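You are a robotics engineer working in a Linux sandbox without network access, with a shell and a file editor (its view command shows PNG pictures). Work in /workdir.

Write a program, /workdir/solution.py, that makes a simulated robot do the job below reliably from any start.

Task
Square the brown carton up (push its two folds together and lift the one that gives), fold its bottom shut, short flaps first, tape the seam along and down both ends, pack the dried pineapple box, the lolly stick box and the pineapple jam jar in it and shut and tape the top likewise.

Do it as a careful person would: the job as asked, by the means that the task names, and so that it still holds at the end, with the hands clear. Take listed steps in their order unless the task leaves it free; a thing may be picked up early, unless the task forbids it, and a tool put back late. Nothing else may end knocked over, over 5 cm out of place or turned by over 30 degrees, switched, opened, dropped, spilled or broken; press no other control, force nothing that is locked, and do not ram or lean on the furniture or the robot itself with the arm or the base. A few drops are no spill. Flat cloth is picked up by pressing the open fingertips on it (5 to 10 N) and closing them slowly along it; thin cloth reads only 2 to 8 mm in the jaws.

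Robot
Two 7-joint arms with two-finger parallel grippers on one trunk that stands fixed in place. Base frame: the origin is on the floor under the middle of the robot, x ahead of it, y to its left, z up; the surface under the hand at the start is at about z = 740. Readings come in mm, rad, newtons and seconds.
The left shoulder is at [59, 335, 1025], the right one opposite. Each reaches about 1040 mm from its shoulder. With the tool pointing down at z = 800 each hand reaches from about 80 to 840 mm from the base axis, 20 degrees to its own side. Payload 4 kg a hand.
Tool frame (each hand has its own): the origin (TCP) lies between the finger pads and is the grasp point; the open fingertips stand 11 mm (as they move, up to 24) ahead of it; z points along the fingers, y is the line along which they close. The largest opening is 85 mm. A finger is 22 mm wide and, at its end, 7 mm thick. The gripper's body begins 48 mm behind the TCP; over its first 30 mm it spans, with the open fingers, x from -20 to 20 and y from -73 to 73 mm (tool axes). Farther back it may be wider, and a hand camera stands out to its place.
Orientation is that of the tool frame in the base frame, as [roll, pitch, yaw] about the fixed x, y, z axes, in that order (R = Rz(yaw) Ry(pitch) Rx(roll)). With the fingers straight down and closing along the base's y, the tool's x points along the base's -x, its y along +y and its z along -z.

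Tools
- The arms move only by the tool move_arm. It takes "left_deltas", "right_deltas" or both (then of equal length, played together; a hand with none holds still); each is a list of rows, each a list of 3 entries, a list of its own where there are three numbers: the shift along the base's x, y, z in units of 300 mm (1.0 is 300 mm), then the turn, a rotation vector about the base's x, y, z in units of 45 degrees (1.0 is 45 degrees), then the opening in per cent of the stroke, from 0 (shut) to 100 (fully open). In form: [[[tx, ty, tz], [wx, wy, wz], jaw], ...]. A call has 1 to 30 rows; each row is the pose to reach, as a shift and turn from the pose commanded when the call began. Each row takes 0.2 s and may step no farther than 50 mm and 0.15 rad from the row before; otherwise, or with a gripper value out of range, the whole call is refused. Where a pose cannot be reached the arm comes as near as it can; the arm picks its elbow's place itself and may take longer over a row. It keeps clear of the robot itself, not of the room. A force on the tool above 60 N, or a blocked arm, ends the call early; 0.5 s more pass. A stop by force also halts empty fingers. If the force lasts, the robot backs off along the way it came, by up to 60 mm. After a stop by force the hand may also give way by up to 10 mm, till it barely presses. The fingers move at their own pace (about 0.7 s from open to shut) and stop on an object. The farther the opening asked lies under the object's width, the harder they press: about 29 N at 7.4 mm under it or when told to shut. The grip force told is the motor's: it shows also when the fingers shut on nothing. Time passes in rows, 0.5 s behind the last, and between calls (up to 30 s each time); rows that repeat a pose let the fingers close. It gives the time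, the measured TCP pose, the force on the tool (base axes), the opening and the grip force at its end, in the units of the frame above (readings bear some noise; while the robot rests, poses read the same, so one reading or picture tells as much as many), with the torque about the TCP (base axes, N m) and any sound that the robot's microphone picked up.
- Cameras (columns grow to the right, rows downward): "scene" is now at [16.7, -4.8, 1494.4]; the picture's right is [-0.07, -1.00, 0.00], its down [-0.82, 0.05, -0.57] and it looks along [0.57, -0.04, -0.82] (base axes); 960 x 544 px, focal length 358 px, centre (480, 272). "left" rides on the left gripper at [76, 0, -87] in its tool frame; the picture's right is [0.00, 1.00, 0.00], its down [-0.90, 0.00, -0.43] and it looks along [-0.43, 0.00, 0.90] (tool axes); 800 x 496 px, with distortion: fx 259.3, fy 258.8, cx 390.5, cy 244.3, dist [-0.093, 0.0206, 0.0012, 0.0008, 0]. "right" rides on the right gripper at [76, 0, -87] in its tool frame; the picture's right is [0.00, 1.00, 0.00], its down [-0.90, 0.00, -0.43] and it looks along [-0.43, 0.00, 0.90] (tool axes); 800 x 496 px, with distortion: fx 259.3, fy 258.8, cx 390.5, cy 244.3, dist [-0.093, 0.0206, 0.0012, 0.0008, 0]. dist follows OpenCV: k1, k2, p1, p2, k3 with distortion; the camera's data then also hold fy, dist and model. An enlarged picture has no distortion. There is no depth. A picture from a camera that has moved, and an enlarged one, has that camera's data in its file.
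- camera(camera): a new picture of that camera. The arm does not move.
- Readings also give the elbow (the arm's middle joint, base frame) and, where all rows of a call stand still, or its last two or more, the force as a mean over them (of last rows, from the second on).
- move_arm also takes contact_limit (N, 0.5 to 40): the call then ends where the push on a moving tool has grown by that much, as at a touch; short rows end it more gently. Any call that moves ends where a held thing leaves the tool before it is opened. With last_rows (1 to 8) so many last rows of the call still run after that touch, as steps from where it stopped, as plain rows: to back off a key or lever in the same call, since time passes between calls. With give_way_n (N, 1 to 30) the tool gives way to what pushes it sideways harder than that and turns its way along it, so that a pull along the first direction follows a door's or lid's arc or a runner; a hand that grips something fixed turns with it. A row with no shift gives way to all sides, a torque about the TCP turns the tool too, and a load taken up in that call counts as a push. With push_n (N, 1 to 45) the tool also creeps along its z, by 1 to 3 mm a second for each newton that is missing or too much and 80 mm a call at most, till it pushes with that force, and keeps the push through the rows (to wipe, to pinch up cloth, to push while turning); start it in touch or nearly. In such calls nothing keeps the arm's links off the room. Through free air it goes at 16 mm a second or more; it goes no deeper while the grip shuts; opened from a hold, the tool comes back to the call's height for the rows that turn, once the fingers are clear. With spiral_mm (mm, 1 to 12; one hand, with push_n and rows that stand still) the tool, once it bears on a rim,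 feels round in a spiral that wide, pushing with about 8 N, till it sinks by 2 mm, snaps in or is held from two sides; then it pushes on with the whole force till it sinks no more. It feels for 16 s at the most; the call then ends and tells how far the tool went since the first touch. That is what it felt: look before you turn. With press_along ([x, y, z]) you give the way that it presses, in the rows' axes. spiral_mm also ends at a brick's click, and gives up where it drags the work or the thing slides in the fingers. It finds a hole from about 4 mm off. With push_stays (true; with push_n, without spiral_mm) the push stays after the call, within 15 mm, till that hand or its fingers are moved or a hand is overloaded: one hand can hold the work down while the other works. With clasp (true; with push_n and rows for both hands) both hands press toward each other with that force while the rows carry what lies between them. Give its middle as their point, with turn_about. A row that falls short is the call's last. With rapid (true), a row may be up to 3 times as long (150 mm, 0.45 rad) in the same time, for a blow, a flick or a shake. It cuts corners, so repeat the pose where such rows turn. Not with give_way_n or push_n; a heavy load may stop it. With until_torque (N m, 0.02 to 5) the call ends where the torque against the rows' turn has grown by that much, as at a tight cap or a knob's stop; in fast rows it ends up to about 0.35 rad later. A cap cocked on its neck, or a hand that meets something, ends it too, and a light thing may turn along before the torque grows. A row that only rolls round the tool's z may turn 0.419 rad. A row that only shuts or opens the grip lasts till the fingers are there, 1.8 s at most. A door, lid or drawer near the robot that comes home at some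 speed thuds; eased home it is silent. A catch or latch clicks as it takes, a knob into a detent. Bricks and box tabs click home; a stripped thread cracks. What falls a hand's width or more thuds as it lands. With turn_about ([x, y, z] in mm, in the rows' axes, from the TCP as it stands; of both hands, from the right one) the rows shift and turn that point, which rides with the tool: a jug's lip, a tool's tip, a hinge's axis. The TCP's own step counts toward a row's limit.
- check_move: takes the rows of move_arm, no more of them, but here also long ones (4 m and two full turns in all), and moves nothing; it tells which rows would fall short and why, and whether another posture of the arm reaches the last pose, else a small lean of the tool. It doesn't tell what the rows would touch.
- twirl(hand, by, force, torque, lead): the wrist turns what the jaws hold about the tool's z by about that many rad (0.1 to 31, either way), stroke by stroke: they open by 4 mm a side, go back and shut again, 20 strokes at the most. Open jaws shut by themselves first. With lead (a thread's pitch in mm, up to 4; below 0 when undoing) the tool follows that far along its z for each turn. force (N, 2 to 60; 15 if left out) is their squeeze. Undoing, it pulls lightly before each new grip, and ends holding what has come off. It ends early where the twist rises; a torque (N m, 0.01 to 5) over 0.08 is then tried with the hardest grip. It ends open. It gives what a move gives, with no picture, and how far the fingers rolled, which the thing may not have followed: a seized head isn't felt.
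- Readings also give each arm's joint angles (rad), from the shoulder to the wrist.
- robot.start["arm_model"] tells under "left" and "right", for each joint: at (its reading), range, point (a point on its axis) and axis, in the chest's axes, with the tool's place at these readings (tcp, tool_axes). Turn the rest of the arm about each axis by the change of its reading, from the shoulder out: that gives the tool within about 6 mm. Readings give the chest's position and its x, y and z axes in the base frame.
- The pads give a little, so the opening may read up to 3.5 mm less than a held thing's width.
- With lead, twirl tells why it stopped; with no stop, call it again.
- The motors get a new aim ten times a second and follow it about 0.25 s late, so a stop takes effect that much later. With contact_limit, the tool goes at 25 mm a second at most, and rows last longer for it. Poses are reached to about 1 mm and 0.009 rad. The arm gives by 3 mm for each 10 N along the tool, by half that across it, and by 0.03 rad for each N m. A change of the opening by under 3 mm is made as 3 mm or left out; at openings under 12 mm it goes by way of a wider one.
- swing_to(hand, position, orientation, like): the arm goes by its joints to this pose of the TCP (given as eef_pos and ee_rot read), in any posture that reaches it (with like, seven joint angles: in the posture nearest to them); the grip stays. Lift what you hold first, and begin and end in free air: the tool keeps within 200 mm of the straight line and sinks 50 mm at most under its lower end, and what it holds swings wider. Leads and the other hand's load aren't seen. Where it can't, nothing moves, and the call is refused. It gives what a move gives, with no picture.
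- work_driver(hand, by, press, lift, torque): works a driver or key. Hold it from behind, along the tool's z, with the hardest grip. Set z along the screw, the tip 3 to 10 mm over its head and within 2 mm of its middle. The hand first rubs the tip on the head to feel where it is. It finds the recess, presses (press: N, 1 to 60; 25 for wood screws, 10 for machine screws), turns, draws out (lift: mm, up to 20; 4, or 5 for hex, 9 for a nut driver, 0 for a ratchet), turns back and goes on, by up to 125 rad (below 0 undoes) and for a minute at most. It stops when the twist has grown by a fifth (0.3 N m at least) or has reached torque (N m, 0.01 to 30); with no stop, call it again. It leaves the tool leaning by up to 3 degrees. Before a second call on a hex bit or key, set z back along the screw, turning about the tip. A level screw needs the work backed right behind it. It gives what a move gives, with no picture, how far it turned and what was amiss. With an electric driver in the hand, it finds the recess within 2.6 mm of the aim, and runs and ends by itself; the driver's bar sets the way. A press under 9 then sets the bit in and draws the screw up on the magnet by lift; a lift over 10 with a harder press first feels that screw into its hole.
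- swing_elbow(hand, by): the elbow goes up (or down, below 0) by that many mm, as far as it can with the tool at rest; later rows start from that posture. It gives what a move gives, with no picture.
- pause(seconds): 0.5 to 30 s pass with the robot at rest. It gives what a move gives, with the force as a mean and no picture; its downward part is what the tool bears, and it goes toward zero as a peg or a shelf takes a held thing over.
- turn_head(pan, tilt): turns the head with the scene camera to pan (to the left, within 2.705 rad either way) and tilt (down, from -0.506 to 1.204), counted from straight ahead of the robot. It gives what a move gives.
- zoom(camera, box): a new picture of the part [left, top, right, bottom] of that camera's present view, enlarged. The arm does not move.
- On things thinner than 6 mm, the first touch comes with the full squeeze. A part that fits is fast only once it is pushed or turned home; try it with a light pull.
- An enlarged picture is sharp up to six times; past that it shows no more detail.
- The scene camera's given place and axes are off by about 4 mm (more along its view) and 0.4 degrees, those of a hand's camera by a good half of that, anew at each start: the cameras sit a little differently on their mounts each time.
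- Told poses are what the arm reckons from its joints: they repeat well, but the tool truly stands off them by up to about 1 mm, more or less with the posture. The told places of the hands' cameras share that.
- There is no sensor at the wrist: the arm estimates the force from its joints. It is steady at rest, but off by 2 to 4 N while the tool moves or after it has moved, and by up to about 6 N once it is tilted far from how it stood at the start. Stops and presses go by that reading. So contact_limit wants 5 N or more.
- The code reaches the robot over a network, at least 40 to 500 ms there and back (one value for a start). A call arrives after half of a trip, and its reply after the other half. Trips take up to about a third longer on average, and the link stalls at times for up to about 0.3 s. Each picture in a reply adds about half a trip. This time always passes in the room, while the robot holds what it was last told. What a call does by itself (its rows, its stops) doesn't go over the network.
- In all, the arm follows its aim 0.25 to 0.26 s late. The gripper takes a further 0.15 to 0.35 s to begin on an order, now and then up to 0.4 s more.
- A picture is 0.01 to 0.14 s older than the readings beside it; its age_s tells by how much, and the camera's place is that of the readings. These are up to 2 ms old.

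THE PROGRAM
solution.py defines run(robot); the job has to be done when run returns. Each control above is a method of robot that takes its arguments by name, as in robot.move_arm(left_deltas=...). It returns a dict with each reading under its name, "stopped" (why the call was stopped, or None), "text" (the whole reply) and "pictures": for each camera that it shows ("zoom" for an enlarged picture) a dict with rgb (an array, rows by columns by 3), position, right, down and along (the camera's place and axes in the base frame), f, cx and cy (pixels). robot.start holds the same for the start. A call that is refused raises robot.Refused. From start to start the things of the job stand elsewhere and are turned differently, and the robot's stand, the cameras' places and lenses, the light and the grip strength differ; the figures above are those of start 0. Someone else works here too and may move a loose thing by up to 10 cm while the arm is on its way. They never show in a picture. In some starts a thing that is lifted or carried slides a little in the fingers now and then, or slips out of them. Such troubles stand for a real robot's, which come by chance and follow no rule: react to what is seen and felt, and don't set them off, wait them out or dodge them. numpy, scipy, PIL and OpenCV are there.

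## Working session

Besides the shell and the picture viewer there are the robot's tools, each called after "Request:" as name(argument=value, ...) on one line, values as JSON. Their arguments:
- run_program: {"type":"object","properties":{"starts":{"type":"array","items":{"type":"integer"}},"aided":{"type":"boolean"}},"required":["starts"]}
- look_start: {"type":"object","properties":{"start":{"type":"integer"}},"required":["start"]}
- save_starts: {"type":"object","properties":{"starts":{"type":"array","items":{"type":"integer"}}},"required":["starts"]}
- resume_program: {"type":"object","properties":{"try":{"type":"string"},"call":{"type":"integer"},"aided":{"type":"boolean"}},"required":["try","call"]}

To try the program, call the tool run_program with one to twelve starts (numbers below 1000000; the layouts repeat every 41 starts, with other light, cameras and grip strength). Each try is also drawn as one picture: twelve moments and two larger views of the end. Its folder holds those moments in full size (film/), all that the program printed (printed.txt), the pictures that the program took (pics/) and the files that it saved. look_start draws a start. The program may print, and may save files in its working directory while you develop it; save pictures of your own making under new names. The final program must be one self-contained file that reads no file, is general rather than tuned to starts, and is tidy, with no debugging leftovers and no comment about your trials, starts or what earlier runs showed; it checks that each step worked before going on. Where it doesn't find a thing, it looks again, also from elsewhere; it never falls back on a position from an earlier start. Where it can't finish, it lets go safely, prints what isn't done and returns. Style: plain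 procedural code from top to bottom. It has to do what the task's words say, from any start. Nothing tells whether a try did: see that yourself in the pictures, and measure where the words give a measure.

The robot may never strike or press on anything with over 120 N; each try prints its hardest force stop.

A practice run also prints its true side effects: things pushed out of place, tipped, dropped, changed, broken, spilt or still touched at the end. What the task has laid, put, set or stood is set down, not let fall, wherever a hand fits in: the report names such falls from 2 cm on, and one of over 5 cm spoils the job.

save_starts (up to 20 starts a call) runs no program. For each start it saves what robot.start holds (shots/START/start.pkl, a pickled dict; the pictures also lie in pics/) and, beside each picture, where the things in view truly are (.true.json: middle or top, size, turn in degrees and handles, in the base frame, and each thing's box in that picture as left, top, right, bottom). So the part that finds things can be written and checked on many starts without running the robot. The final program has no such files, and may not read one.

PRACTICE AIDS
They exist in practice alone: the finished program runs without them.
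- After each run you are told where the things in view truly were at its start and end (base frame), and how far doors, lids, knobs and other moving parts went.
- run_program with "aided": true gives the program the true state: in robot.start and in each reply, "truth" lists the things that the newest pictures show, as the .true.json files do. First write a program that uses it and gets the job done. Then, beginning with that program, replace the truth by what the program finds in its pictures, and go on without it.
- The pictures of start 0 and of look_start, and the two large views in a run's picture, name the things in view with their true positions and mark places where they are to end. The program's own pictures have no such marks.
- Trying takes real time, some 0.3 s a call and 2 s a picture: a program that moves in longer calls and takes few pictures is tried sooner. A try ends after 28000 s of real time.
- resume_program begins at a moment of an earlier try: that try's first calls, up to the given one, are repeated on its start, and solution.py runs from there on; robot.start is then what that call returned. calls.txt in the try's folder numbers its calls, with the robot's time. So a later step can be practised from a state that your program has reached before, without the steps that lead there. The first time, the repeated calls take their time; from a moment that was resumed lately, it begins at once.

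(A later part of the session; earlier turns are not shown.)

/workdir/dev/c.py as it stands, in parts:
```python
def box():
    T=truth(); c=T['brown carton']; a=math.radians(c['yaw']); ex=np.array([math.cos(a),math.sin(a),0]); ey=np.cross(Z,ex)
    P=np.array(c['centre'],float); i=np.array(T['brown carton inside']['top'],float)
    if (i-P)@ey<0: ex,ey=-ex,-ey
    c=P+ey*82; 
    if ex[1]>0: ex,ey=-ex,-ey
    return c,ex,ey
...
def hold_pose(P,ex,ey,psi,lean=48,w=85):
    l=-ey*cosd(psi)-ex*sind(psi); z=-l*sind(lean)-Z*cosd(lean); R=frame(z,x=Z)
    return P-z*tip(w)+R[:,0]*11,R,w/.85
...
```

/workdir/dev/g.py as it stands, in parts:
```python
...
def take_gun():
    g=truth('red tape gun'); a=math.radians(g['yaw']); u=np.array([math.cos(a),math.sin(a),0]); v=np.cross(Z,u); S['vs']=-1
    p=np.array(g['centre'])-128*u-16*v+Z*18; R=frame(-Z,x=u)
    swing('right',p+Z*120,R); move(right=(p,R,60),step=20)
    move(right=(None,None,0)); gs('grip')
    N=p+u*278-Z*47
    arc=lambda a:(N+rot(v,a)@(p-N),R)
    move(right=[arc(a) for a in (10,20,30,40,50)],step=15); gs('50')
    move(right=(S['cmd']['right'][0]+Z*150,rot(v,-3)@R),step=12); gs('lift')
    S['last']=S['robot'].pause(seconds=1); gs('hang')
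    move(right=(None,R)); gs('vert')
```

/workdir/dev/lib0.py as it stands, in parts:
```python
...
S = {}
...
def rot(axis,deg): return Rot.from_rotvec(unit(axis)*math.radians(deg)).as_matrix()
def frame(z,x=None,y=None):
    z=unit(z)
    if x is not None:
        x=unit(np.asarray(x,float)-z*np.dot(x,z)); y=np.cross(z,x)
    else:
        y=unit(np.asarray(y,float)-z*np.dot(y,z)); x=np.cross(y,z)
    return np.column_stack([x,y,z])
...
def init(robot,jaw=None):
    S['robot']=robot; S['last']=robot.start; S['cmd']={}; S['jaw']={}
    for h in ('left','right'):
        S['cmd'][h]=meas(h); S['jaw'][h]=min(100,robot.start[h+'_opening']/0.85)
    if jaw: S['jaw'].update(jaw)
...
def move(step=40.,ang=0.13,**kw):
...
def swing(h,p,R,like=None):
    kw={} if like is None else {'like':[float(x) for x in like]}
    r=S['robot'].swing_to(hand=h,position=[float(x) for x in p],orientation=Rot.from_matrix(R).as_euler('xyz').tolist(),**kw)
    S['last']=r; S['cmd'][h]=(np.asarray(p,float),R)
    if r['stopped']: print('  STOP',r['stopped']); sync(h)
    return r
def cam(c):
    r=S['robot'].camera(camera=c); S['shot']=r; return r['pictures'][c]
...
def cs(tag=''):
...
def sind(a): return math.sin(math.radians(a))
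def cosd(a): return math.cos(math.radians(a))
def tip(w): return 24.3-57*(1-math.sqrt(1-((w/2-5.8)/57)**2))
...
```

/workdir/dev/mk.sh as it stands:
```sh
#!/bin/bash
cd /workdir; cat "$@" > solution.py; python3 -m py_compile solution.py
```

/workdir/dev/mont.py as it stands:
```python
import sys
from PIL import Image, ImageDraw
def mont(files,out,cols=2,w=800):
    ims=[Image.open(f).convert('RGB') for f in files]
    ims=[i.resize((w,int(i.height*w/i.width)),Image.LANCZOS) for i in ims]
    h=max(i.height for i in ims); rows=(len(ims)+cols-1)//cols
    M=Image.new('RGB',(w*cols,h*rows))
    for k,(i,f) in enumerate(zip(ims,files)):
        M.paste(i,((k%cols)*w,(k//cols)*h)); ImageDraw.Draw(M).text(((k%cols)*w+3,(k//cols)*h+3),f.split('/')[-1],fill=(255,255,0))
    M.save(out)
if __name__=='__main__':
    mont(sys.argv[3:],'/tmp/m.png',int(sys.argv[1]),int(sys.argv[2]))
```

```bash
cd /workdir; cut -c1-200 runs/024_start38/printed.txt | head -10; python3 dev/mont.py 2 800 runs/024_start38/film/0[3-6]*
```

```text
[ 449.  -203.4  869. ] [-0. -1.  0.]
[0.873, 0.079, -0.59, 2.108, 1.168, 0.682, -1.669] [0.051, 0.26, 0.382, 1.606, -0.501, 1.475, -1.112]
[1.072, 0.438, -0.585, 1.686, 1.248, 0.925, -1.663] [0.328, 0.356, 0.07, 1.452, -0.026, 1.339, -0.272]
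A t141.5 c[367.0, -202.0, 869.0] yaw-91.0 tilt90 z[821.0, 917.0] lbf:108 lw:88 rbf:105 |l [ 308.5 -232.3  979. ] F[ 1.3  2.6 -1. ] |r [ 494.3 -203.8  906.9] F[1.9 0.1 3.3] 
20 t143.6 c[378.0, -205.0, 869.0] yaw-89.0 tilt90 z[821.0, 917.0] btf:4 fbf:6 lbf:108 lw:88 rbf:105 |l [ 345.9 -233.4  979.6] F[-2.1  3.3  0.4] |r [ 494.  -204.   906.9] F[ 2.3 -0.4  2.3] 
40 t145.4 c[398.0, -213.0, 870.0] yaw-86.0 tilt90 z[822.0, 918.0] btf:5 fbf:8 lbf:108 lw:88 rbf:106 |l [ 371.9 -238.   978.1] F[-4.1  4.7  1.8] |r [ 494.4 -204.   906.8] F[2.7 0.1 2.8] 
70 t147.2 c[408.0, -217.0, 869.0] yaw-86.0 tilt91 z[821.0, 917.0] bbf:4 btf:12 fbf:20 lbf:107 lw:90 rbf:104 |l [ 393.9 -241.8  960.4] F[-5.1  3.8  6.3] |r [ 494.7 -203.8  907.3] F[3.4 0.3 3.5] 
90 t148.6 c[415.0, -216.0, 869.0] yaw-86.0 tilt91 z[821.0, 917.0] bbf:6 btf:16 fbf:17 ftf:-3 lbf:106 lw:90 rbf:103 |l [ 395.6 -241.5  940.1] F[-6.4  5.2  6.5] |r [ 495.5 -203.8  907.4] F[4.4 0.4 4.4] 
Aoff t150.8 c[441.0, -207.0, 869.0] yaw-86.0 tilt90 z[821.0, 917.0] btf:4 fbf:7 lbf:88 lw:88 rbf:77 |l [ 400.3 -239.5  931.4] F[ 1.2  2.5 -1.6] |r [ 493.1 -204.  1036.4] F[ 1.8 -0.9 -1.8] 
[0.963, 0.668, -0.405, 1.752, 1.66, 0.653, -1.958] [-0.066, 0.808, 0.03, 0.944, -0.356, 1.785, 0.14]
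```

View /tmp/m.png

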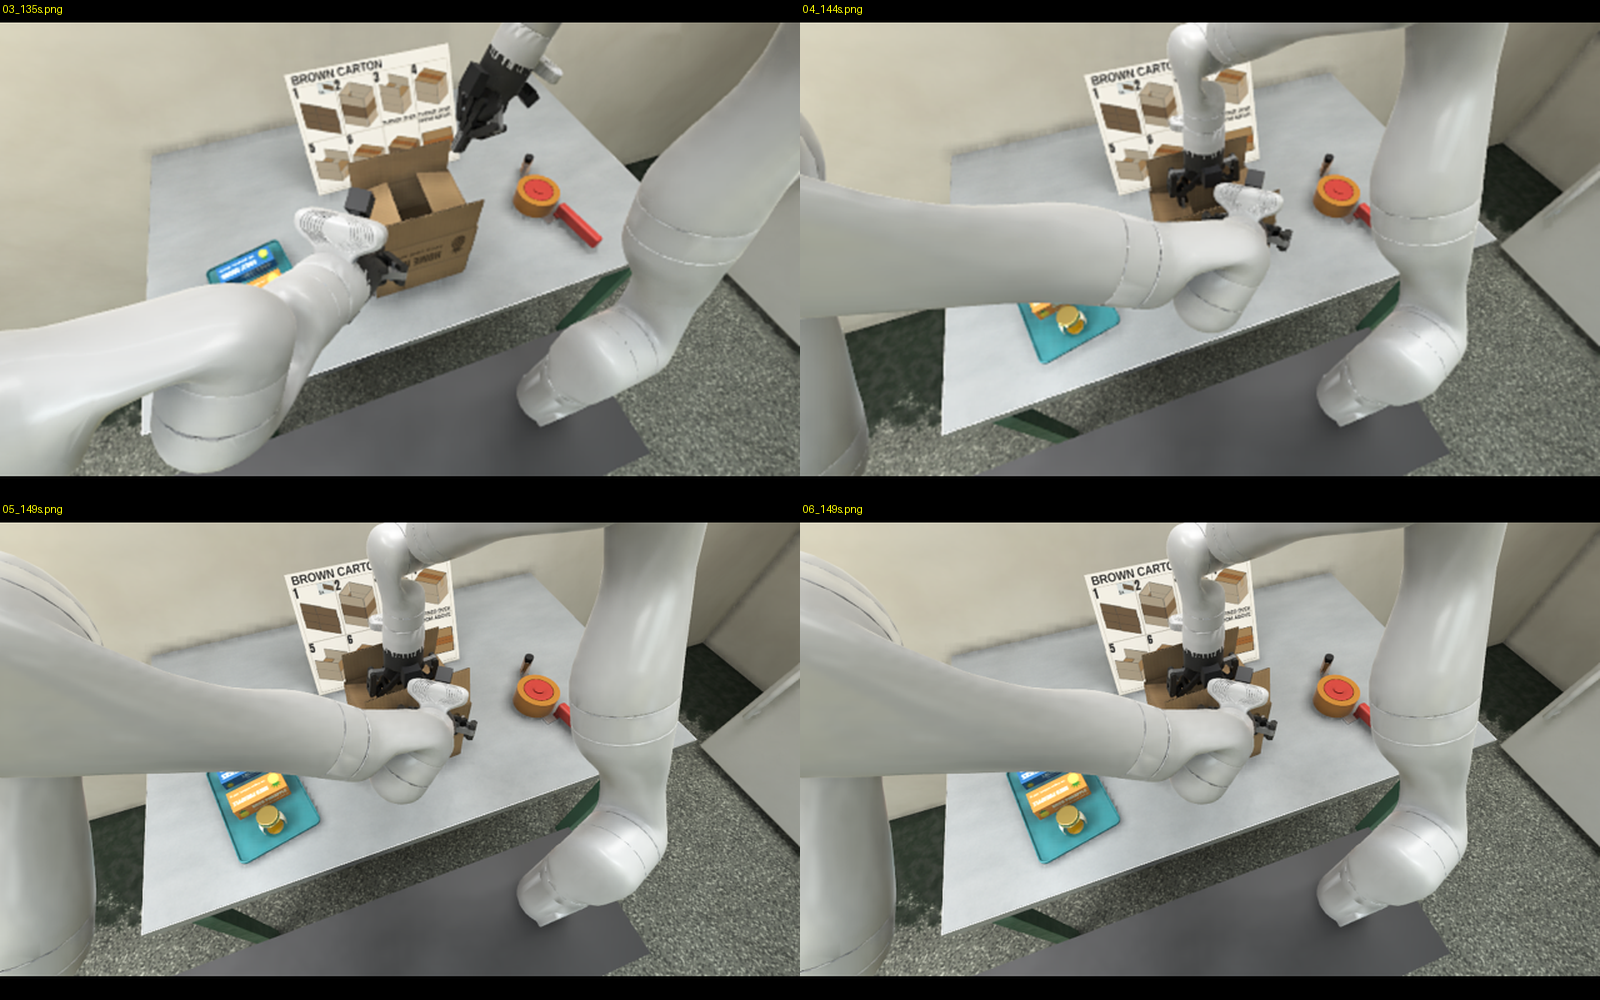

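```bash
cd /workdir
python3 - <<'EOF'
s=open('/workdir/dev/g.py').read()
s=s.replace("-128*u-16*v+Z*18","-105*u-16*v+Z*18").replace("N=p+u*278-Z*47","N=p+u*255-Z*47").replace("rot(v,-3)@R","rot(v,-21)@R")
open('/workdir/dev/g.py','w').write(s)
s=open('/workdir/dev/c.py').read()
s=s.replace("""P=np.array(c['centre'],float); i=np.array(T['brown carton inside']['top'],float)
    if (i-P)@ey<0: ex,ey=-ex,-ey""","""P=np.array(c['centre'],float); i=np.array(T['brown carton back wall' if 'brown carton back wall' in T else 'brown carton back bottom flap']['centre'],float)
    if (i-P)@ey<0: ex,ey=-ex,-ey""")
open('/workdir/dev/c.py','w').write(s)
EOF
cat >> dev/c.py <<'EOF'
def edge_press(c,ex,ey,sg,a,dz=0):
    out=sg*ey; d=-out*sind(a)+Z*cosd(a); n=out*cosd(a)+Z*sind(a)
    z=-sg*ex*sind(38)-Z*cosd(38); R=frame(z,x=ey); lo=R[:,1]*np.sign(-R[:,1][2])
    P=c+out*82+Z*48+d*82+n*1.75*sind(a)+sg*ex*40
    P=P+out*np.interp(a,[0,45,90],[0,3,22])-Z*np.interp(a,[0,20,45,70,90],[7,7,5,7,7])+Z*dz
    return P-z*24.3-lo*6.5,R,0
EOF
cat > dev/e7.py <<'EOF'
def run(robot):
    init(robot,{'left':0,'right':0}); cam('scene'); c,ex,ey=box(); print(c,ex)
    J=lambda:print(S['last']['left_joint angles'],S['last']['right_joint angles'])
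    E=lambda sg,a,dz=0:edge_press(c,ex,ey,sg,a,dz)
    P=E(-1,0,80)
    swing('left',P[0]+[0,100,0],P[1],like=[.3,.6,-1,1.8,.4,1.,-1])
    J(); RA=frame(-Z,x=ey); A=c+ey*45+Z*(44+1.75+11)
    move(left=P,right=(A+Z*110,RA,100)); J()
    move(left=E(-1,0,20),right=(A+Z*35,RA),step=20)
    move(right=(A-Z*8,RA),step=8); cs('A')
    for As in ([0],[5,10,20],[30,40],[50,58]):
        move(left=[E(-1,a) for a in As],step=5); cs(As[-1])
    cam('scene')
    move(right=[(A+Z*110,RA),E(1,0,40)],step=20); cs('Aoff')
    move(left=[E(-1,a) for a in (70,80,90)],step=6); cs(90); J()
    move(right=E(1,0,15))
    for As in ([0],[5,10,20],[30,40],[50,60,70,80,90]):
        move(right=[E(1,a) for a in As],step=5); cs(As[-1])
    cam('scene'); S['last']=robot.pause(seconds=10)
    move(left=[E(-1,a,12) for a in (80,60,45)]+[E(-1,45,70)],right=[E(1,a,12) for a in (80,60,45)]+[E(1,45,70)],step=15); cs('rest')
    move(right=([450,-560,1050],frame(-Z,x=[1,0,0]),60),left=(S['cmd']['left'][0]+[0,150,0],None,100)); cam('scene'); c,ex,ey=box(); print(c,ex)
    H=c+ex*45+Z*49.75
    move(left=[hold_pose(H+Z*110,ex,ey,42),hold_pose(H+Z*50,ex,ey,42)],step=25); cs('over')
    move(left=hold_pose(H,ex,ey,42),step=8); cs('0'); move(left=hold_pose(H-Z*8,ex,ey,42),step=8); cs('-8'); J(); cam('scene'); cam('left')
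    take_gun(); cam('right'); cam('scene')
EOF
dev/mk.sh dev/lib0.py dev/c.py dev/g.py dev/e7.py
```

```text
(no output)
```

Request:
resume_program(try="018_start38", call=51, aided=true)

```text
start 38: the program crashed; ended at 185 s after 27 calls; force stops 0; side effects: order carton back bottom is still touched; order carton front bottom is still touched; picture: runs/025_start38/film.png
truly, at the start (base frame, mm): brown carton middle [451.0, -170.0, 742.0], turned -90.0 degrees; dried pineapple box middle [455.0, 149.0, 764.0], turned 103.0 degrees; brown carton inside top [408.0, -170.0, 823.0], turned -90.0 degrees; lolly stick box middle [538.0, 168.0, 759.0], turned 103.0 degrees; pineapple jam jar middle [377.0, 132.0, 774.0], turned 103.0 degrees; teal goods tray middle [460.0, 150.0, 745.0], turned 103.0 degrees; brown carton back wall middle [451.0, -330.0, 751.0], turned to 178.0 degrees (shut 90.0, open 0.0); brown carton back top flap middle [539.0, -330.0, 751.0], turned to 0.0 degrees (shut 90.0, open 0.0); brown carton back bottom flap middle [362.0, -330.0, 751.0], turned to 0.0 degrees (shut 90.0, open 0.0); brown carton left wall middle [451.0, -140.0, 748.0], turned to 2.0 degrees (shut 90.0, open 0.0); brown carton front top flap middle [539.0, -170.0, 742.0], turned to 0.0 degrees (shut 90.0, open 0.0); brown carton left top flap middle [535.0, -140.0, 748.0], turned to 0.0 degrees (shut 90.0, open 0.0); brown carton front bottom flap middle [362.0, -170.0, 742.0], turned to 0.0 degrees (shut 90.0, open 0.0); brown carton left bottom flap middle [366.0, -140.0, 748.0], turned to 0.0 degrees (shut 90.0, open 0.0); carton leaflet middle [810.0, -250.0, 873.0], turned -90.0 degrees; red tape gun middle [460.0, -590.0, 769.0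], turned 10.0 degrees
truly, at the end (base frame, mm): brown carton middle [349.0, -192.0, 869.0], turned -97.0 degrees; dried pineapple box middle [455.0, 149.0, 764.0], turned 103.0 degrees; brown carton inside top [430.0, -202.0, 911.0], turned -97.0 degrees; lolly stick box middle [538.0, 168.0, 759.0], turned 103.0 degrees; pineapple jam jar middle [377.0, 132.0, 774.0], turned 103.0 degrees; brown carton right bottom flap middle [423.0, -276.0, 913.0], turned to 89.7 degrees (shut 90.0, open 0.0); brown carton back bottom flap middle [470.0, -214.0, 918.0], turned to 89.3 degrees (shut 90.0, open 0.0); brown carton front bottom flap middle [390.0, -197.0, 917.0], turned to 89.9 degrees (shut 90.0, open 0.0); brown carton right wall middle [416.0, -316.0, 869.0], turned to 87.7 degrees (shut 90.0, open 0.0); brown carton back wall middle [511.0, -219.0, 869.0], turned to 92.3 degrees (shut 90.0, open 0.0); brown carton left bottom flap middle [437.0, -135.0, 913.0], turned to 89.7 degrees (shut 90.0, open 0.0); brown carton right top flap middle [416.0, -316.0, 784.0], turned to -0.0 degrees (shut 90.0, open 0.0); brown carton left wall middle [444.0, -94.0, 869.0], turned to 87.7 degrees (shut 90.0, open 0.0); brown carton back top flap middle [510.0, -219.0, 780.0], turned to 1.0 degrees (shut 90.0, open 0.0); brown carton front top flap middle [350.0, -192.0, 780.0], turned to 0.6 degrees (shut 90.0, open 0.0); brown carton left top flap middle [444.0, -94.0, 784.0], turned to -0.0 degrees (shut 90.0, open 0.0)
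truly, parts that move: brown carton back wall turns from 90 (shut) to 0 (open) degrees: 178 at the start, 92.3 to 178 on the way, 92.3 at the end; brown carton back top flap turns from 90 (shut) to 0 (open) degrees: 0 at the start, -1.5 to 6.2 on the way, 1 at the end; brown carton back bottom flap turns from 90 (shut) to 0 (open) degrees: 0 at the start, -1.2 to 89.3 on the way, 89.3 at the end; brown carton left wall turns from 90 (shut) to 0 (open) degrees: 2 at the start, 2 to 87.7 on the way, 87.7 at the end; brown carton front top flap turns from 90 (shut) to 0 (open) degrees: 0 at the start, -1.1 to 12 on the way, 0.6 at the end; brown carton left top flap turns from 90 (shut) to 0 (open) degrees: 0 at the start, 0 to 0 on the way, -0 at the end; brown carton front bottom flap turns from 90 (shut) to 0 (open) degrees: 0 at the start, -1.3 to 90.3 on the way, 89.9 at the end; brown carton left bottom flap turns from 90 (shut) to 0 (open) degrees: 0 at the start, 0 to 97.1 on the way, 89.7 at the end
19.0, 915.0] fbf:90 ftf:12 lbf:90 lw:88 rbf:90 |l [ 430.4 -154.   939.7] F[1.7 1.9 6.9] |r [ 528.9 -254.3 1055.3] F[ 3.   1.6 -0.6] 
[0.129, 0.764, -0.904, 1.653, 0.201, 0.469, -0.864] [-0.222, 0.454, 0.033, 1.454, -0.66, 1.454, 0.391]
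0 t154.1 c[347.0, -202.0, 867.0] yaw-91.0 tilt88 z[819.0, 915.0] fbf:90 ftf:12 lbf:90 lw:88 rbf:90 |l [ 430.3 -154.1  939.7] F[1.9 1.7 6.4] |r [ 530.  -254.7 1014.8] F[2.1 2.2 1.9] 
20 t156.1 c[341.0, -199.0, 869.0] yaw-94.0 tilt90 z[821.0, 917.0] bbf:7 fbf:90 ftf:6 lbf:90 lw:88 rbf:90 |l [ 427.6 -154.4  938.8] F[0.5 2.5 7.2] |r [ 504.6 -254.4 1011.1] F[ 5.8 -0.7  1. ] 
40 t157.9 c[340.0, -199.0, 869.0] yaw-94.0 tilt90 z[821.0, 917.0] bbf:26 fbf:90 ftf:7 lbf:90 lw:88 rbf:90 |l [ 426.8 -154.3  938.8] F[-0.7  2.4  7.3] |r [ 481.9 -253.3 1001.6] F[6.9 1.  5.3] 
90 t161.6 c[351.0, -199.0, 869.0] yaw-94.0 tilt90 z[821.0, 917.0] bbf:84 btf:6 fbf:90 lbf:90 lw:88 rbf:90 |l [ 425.8 -155.1  938.8] F[-3.9  1.3  5.4] |r [ 471.5 -254.3  943.5] F[ 3.9 -1.6 17. ] 
rest t175.0 c[349.0, -192.0, 869.0] yaw-97.0 tilt90 z[821.0, 917.0] bbf:50 fbf:53 lbf:89 lw:88 rbf:89 |l [ 422.2 -153.  1064.3] F[ 0.5  2.2 -3.5] |r [ 476.1 -253.7 1064.6] F[ 1.9  0.6 -0.5] 
[ 430.4 -202.   869. ] [-0.1 -1.   0. ]
over t181.5 c[349.0, -192.0, 869.0] yaw-97.0 tilt90 z[821.0, 917.0] bbf:50 fbf:53 lbf:89 lw:88 rbf:89 |l [ 424.1 -246.1  984.6] F[ 1.1  4.8 -1.3] |r [ 449.7 -559.  1050.2] F[1.1 0.6 0.9] 
0 t183.5 c[349.0, -192.0, 869.0] yaw-97.0 tilt90 z[821.0, 917.0] bbf:82 fbf:83 lbf:90 lw:88 rbf:90 |l [ 425.2 -246.6  940.1] F[1.  5.  7.7] |r [ 449.6 -559.  1050.3] F[1.2 0.6 0.9] 
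-8 t184.3 c[349.0, -192.0, 869.0] yaw-97.0 tilt90 z[821.0, 917.0] bbf:89 fbf:90 lbf:90 lw:88 rbf:90 |l [ 425.7 -246.6  933.6] F[0.8 4.1 9.1] |r [ 449.6 -559.  1050.3] F[1.1 0.6 0.8] 
[0.988, 0.62, -0.14, 1.775, 1.922, 0.257, -2.042] [-0.389, 0.349, 0.211, 1.421, -0.073, 1.382, 0.6]
Traceback (most recent call last):
  File "solution.py", line 201, in run
    take_gun(); cam('right'); cam('scene')
    ~~~~~~~~^^
  File "solution.py", line 167, in take_gun
    g=truth('red tape gun'); a=math.radians(g['yaw']); u=np.array([math.cos(a),math.sin(a),0]); v=np.cross(Z,u); S['vs']=-1
                                            ~^^^^^^^
TypeError: 'NoneType' object is not subscriptable
```

```bash
cd /workdir; cut -c1-190 runs/025_start38/printed.txt | head -12; tail -4 runs/025_start38/calls.txt; python3 dev/mont.py 2 800 $(ls runs/025_start38/pics/*.png | tail -4)
```

```text
[ 449.  -203.4  869. ] [-0. -1.  0.]
[-0.377, 0.419, -1.295, 1.717, -0.079, 0.806, -0.731] [0.051, 0.26, 0.382, 1.606, -0.501, 1.475, -1.112]
[0.075, 0.485, -1.04, 1.536, 0.045, 0.778, -0.946] [0.325, 0.354, 0.07, 1.452, -0.03, 1.337, -0.269]
A t137.7 c[366.0, -202.0, 869.0] yaw-91.0 tilt90 z[821.0, 917.0] lbf:97 lw:88 rbf:96 |l [ 367.6 -151.8 1035.1] F[ 0.1  1.9 -1.4] |r [ 493.4 -204.6  918. ] F[3.1 0.2 2.4] 
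0 t139.2 c[366.0, -202.0, 869.0] yaw-91.0 tilt90 z[821.0, 917.0] lbf:97 lw:88 rbf:96 |l [ 368.1 -152.4 1018.6] F[-0.4  2.7  4.7] |r [ 493.1 -204.6  918.2] F[ 2.2 -0.2  1.8] 
20 t141.2 c[368.0, -202.0, 869.0] yaw-91.0 tilt90 z[821.0, 917.0] btf:2 fbf:15 lbf:97 lw:88 rbf:96 |l [ 392.7 -153.3 1015.9] F[-5.8  4.2  8.2] |r [ 493.2 -204.3  918.5] F[3.  0.1 2.2] 
40 t143.0 c[368.0, -202.0, 869.0] yaw-91.0 tilt90 z[821.0, 917.0] btf:2 fbf:35 lbf:97 lw:88 rbf:96 |l [ 418.1 -153.5 1004.1] F[-0.2  2.9  8. ] |r [ 492.5 -204.2  918.4] F[1.  0.3 2.6] 
58 t144.9 c[361.0, -202.0, 869.0] yaw-91.0 tilt90 z[821.0, 917.0] fbf:56 ftf:5 lbf:97 lw:88 rbf:96 |l [ 430.9 -153.6  984.2] F[2.1 2.7 6.5] |r [ 492.8 -204.3  918.4] F[0.9 0.  2.6] 
Aoff t148.8 c[358.0, -202.0, 869.0] yaw-91.0 tilt90 z[821.0, 917.0] fbf:57 ftf:6 lbf:89 lw:88 rbf:86 |l [ 429.8 -153.7  982.1] F[1.5 1.8 2.9] |r [ 528.9 -254.4 1055.3] F[ 3.   1.6 -0.7] 
90 t151.3 c[347.0, -202.0, 867.0] yaw-91.0 tilt88 z[819.0, 915.0] fbf:90 ftf:12 lbf:90 lw:88 rbf:90 |l [ 430.4 -154.   939.7] F[1.7 1.9 6.9] |r [ 528.9 -254.3 1055.3] F[ 3.   1.6 -0.6] 
[0.129, 0.764, -0.904, 1.653, 0.201, 0.469, -0.864] [-0.222, 0.454, 0.033, 1.454, -0.66, 1.454, 0.391]
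0 t154.1 c[347.0, -202.0, 867.0] yaw-91.0 tilt88 z[819.0, 915.0] fbf:90 ftf:12 lbf:90 lw:88 rbf:90 |l [ 430.3 -154.1  939.7] F[1.9 1.7 6.4] |r [ 530.  -254.7 1014.8] F[2.1 2.2 1.9] 
75 183.5 s move_arm
76 184.3 s move_arm
77 184.4 s camera
78 184.6 s camera
```

View /tmp/m.png

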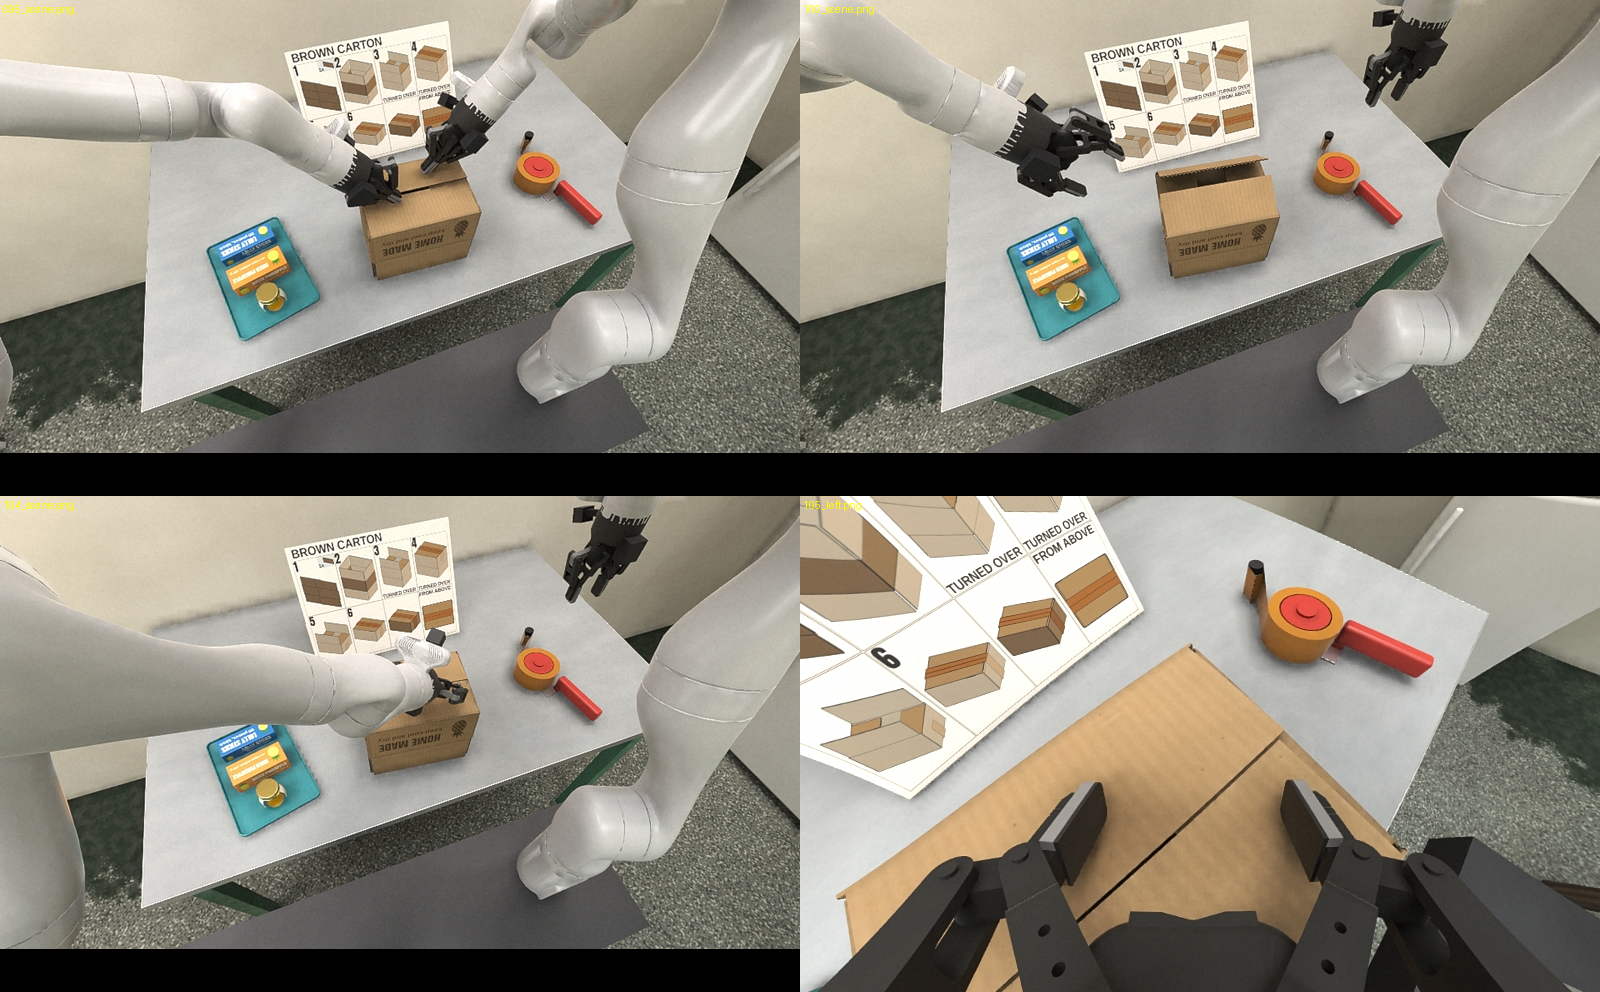

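```bash
cd /workdir && ls dev runs | head -80
```

```text
dev:
c.py
e1.py
e2.py
e3.py
e4.py
e5.py
e6.py
e7.py
e8.py
g.py
kin.py
layouts.py
lib0.py
mk.sh
mont.py
square_v1.py
vis.py

runs:
004_start0
005_start0
006_start38
007_start38
008_start38
009_start38
010_start38
011_start38
012_start38
013_start38
014_start38
015_start38
016_start38
017_start38
018_start38
019_start38
020_start38
021_start38
022_start38
023_start38
024_start38
025_start38
```

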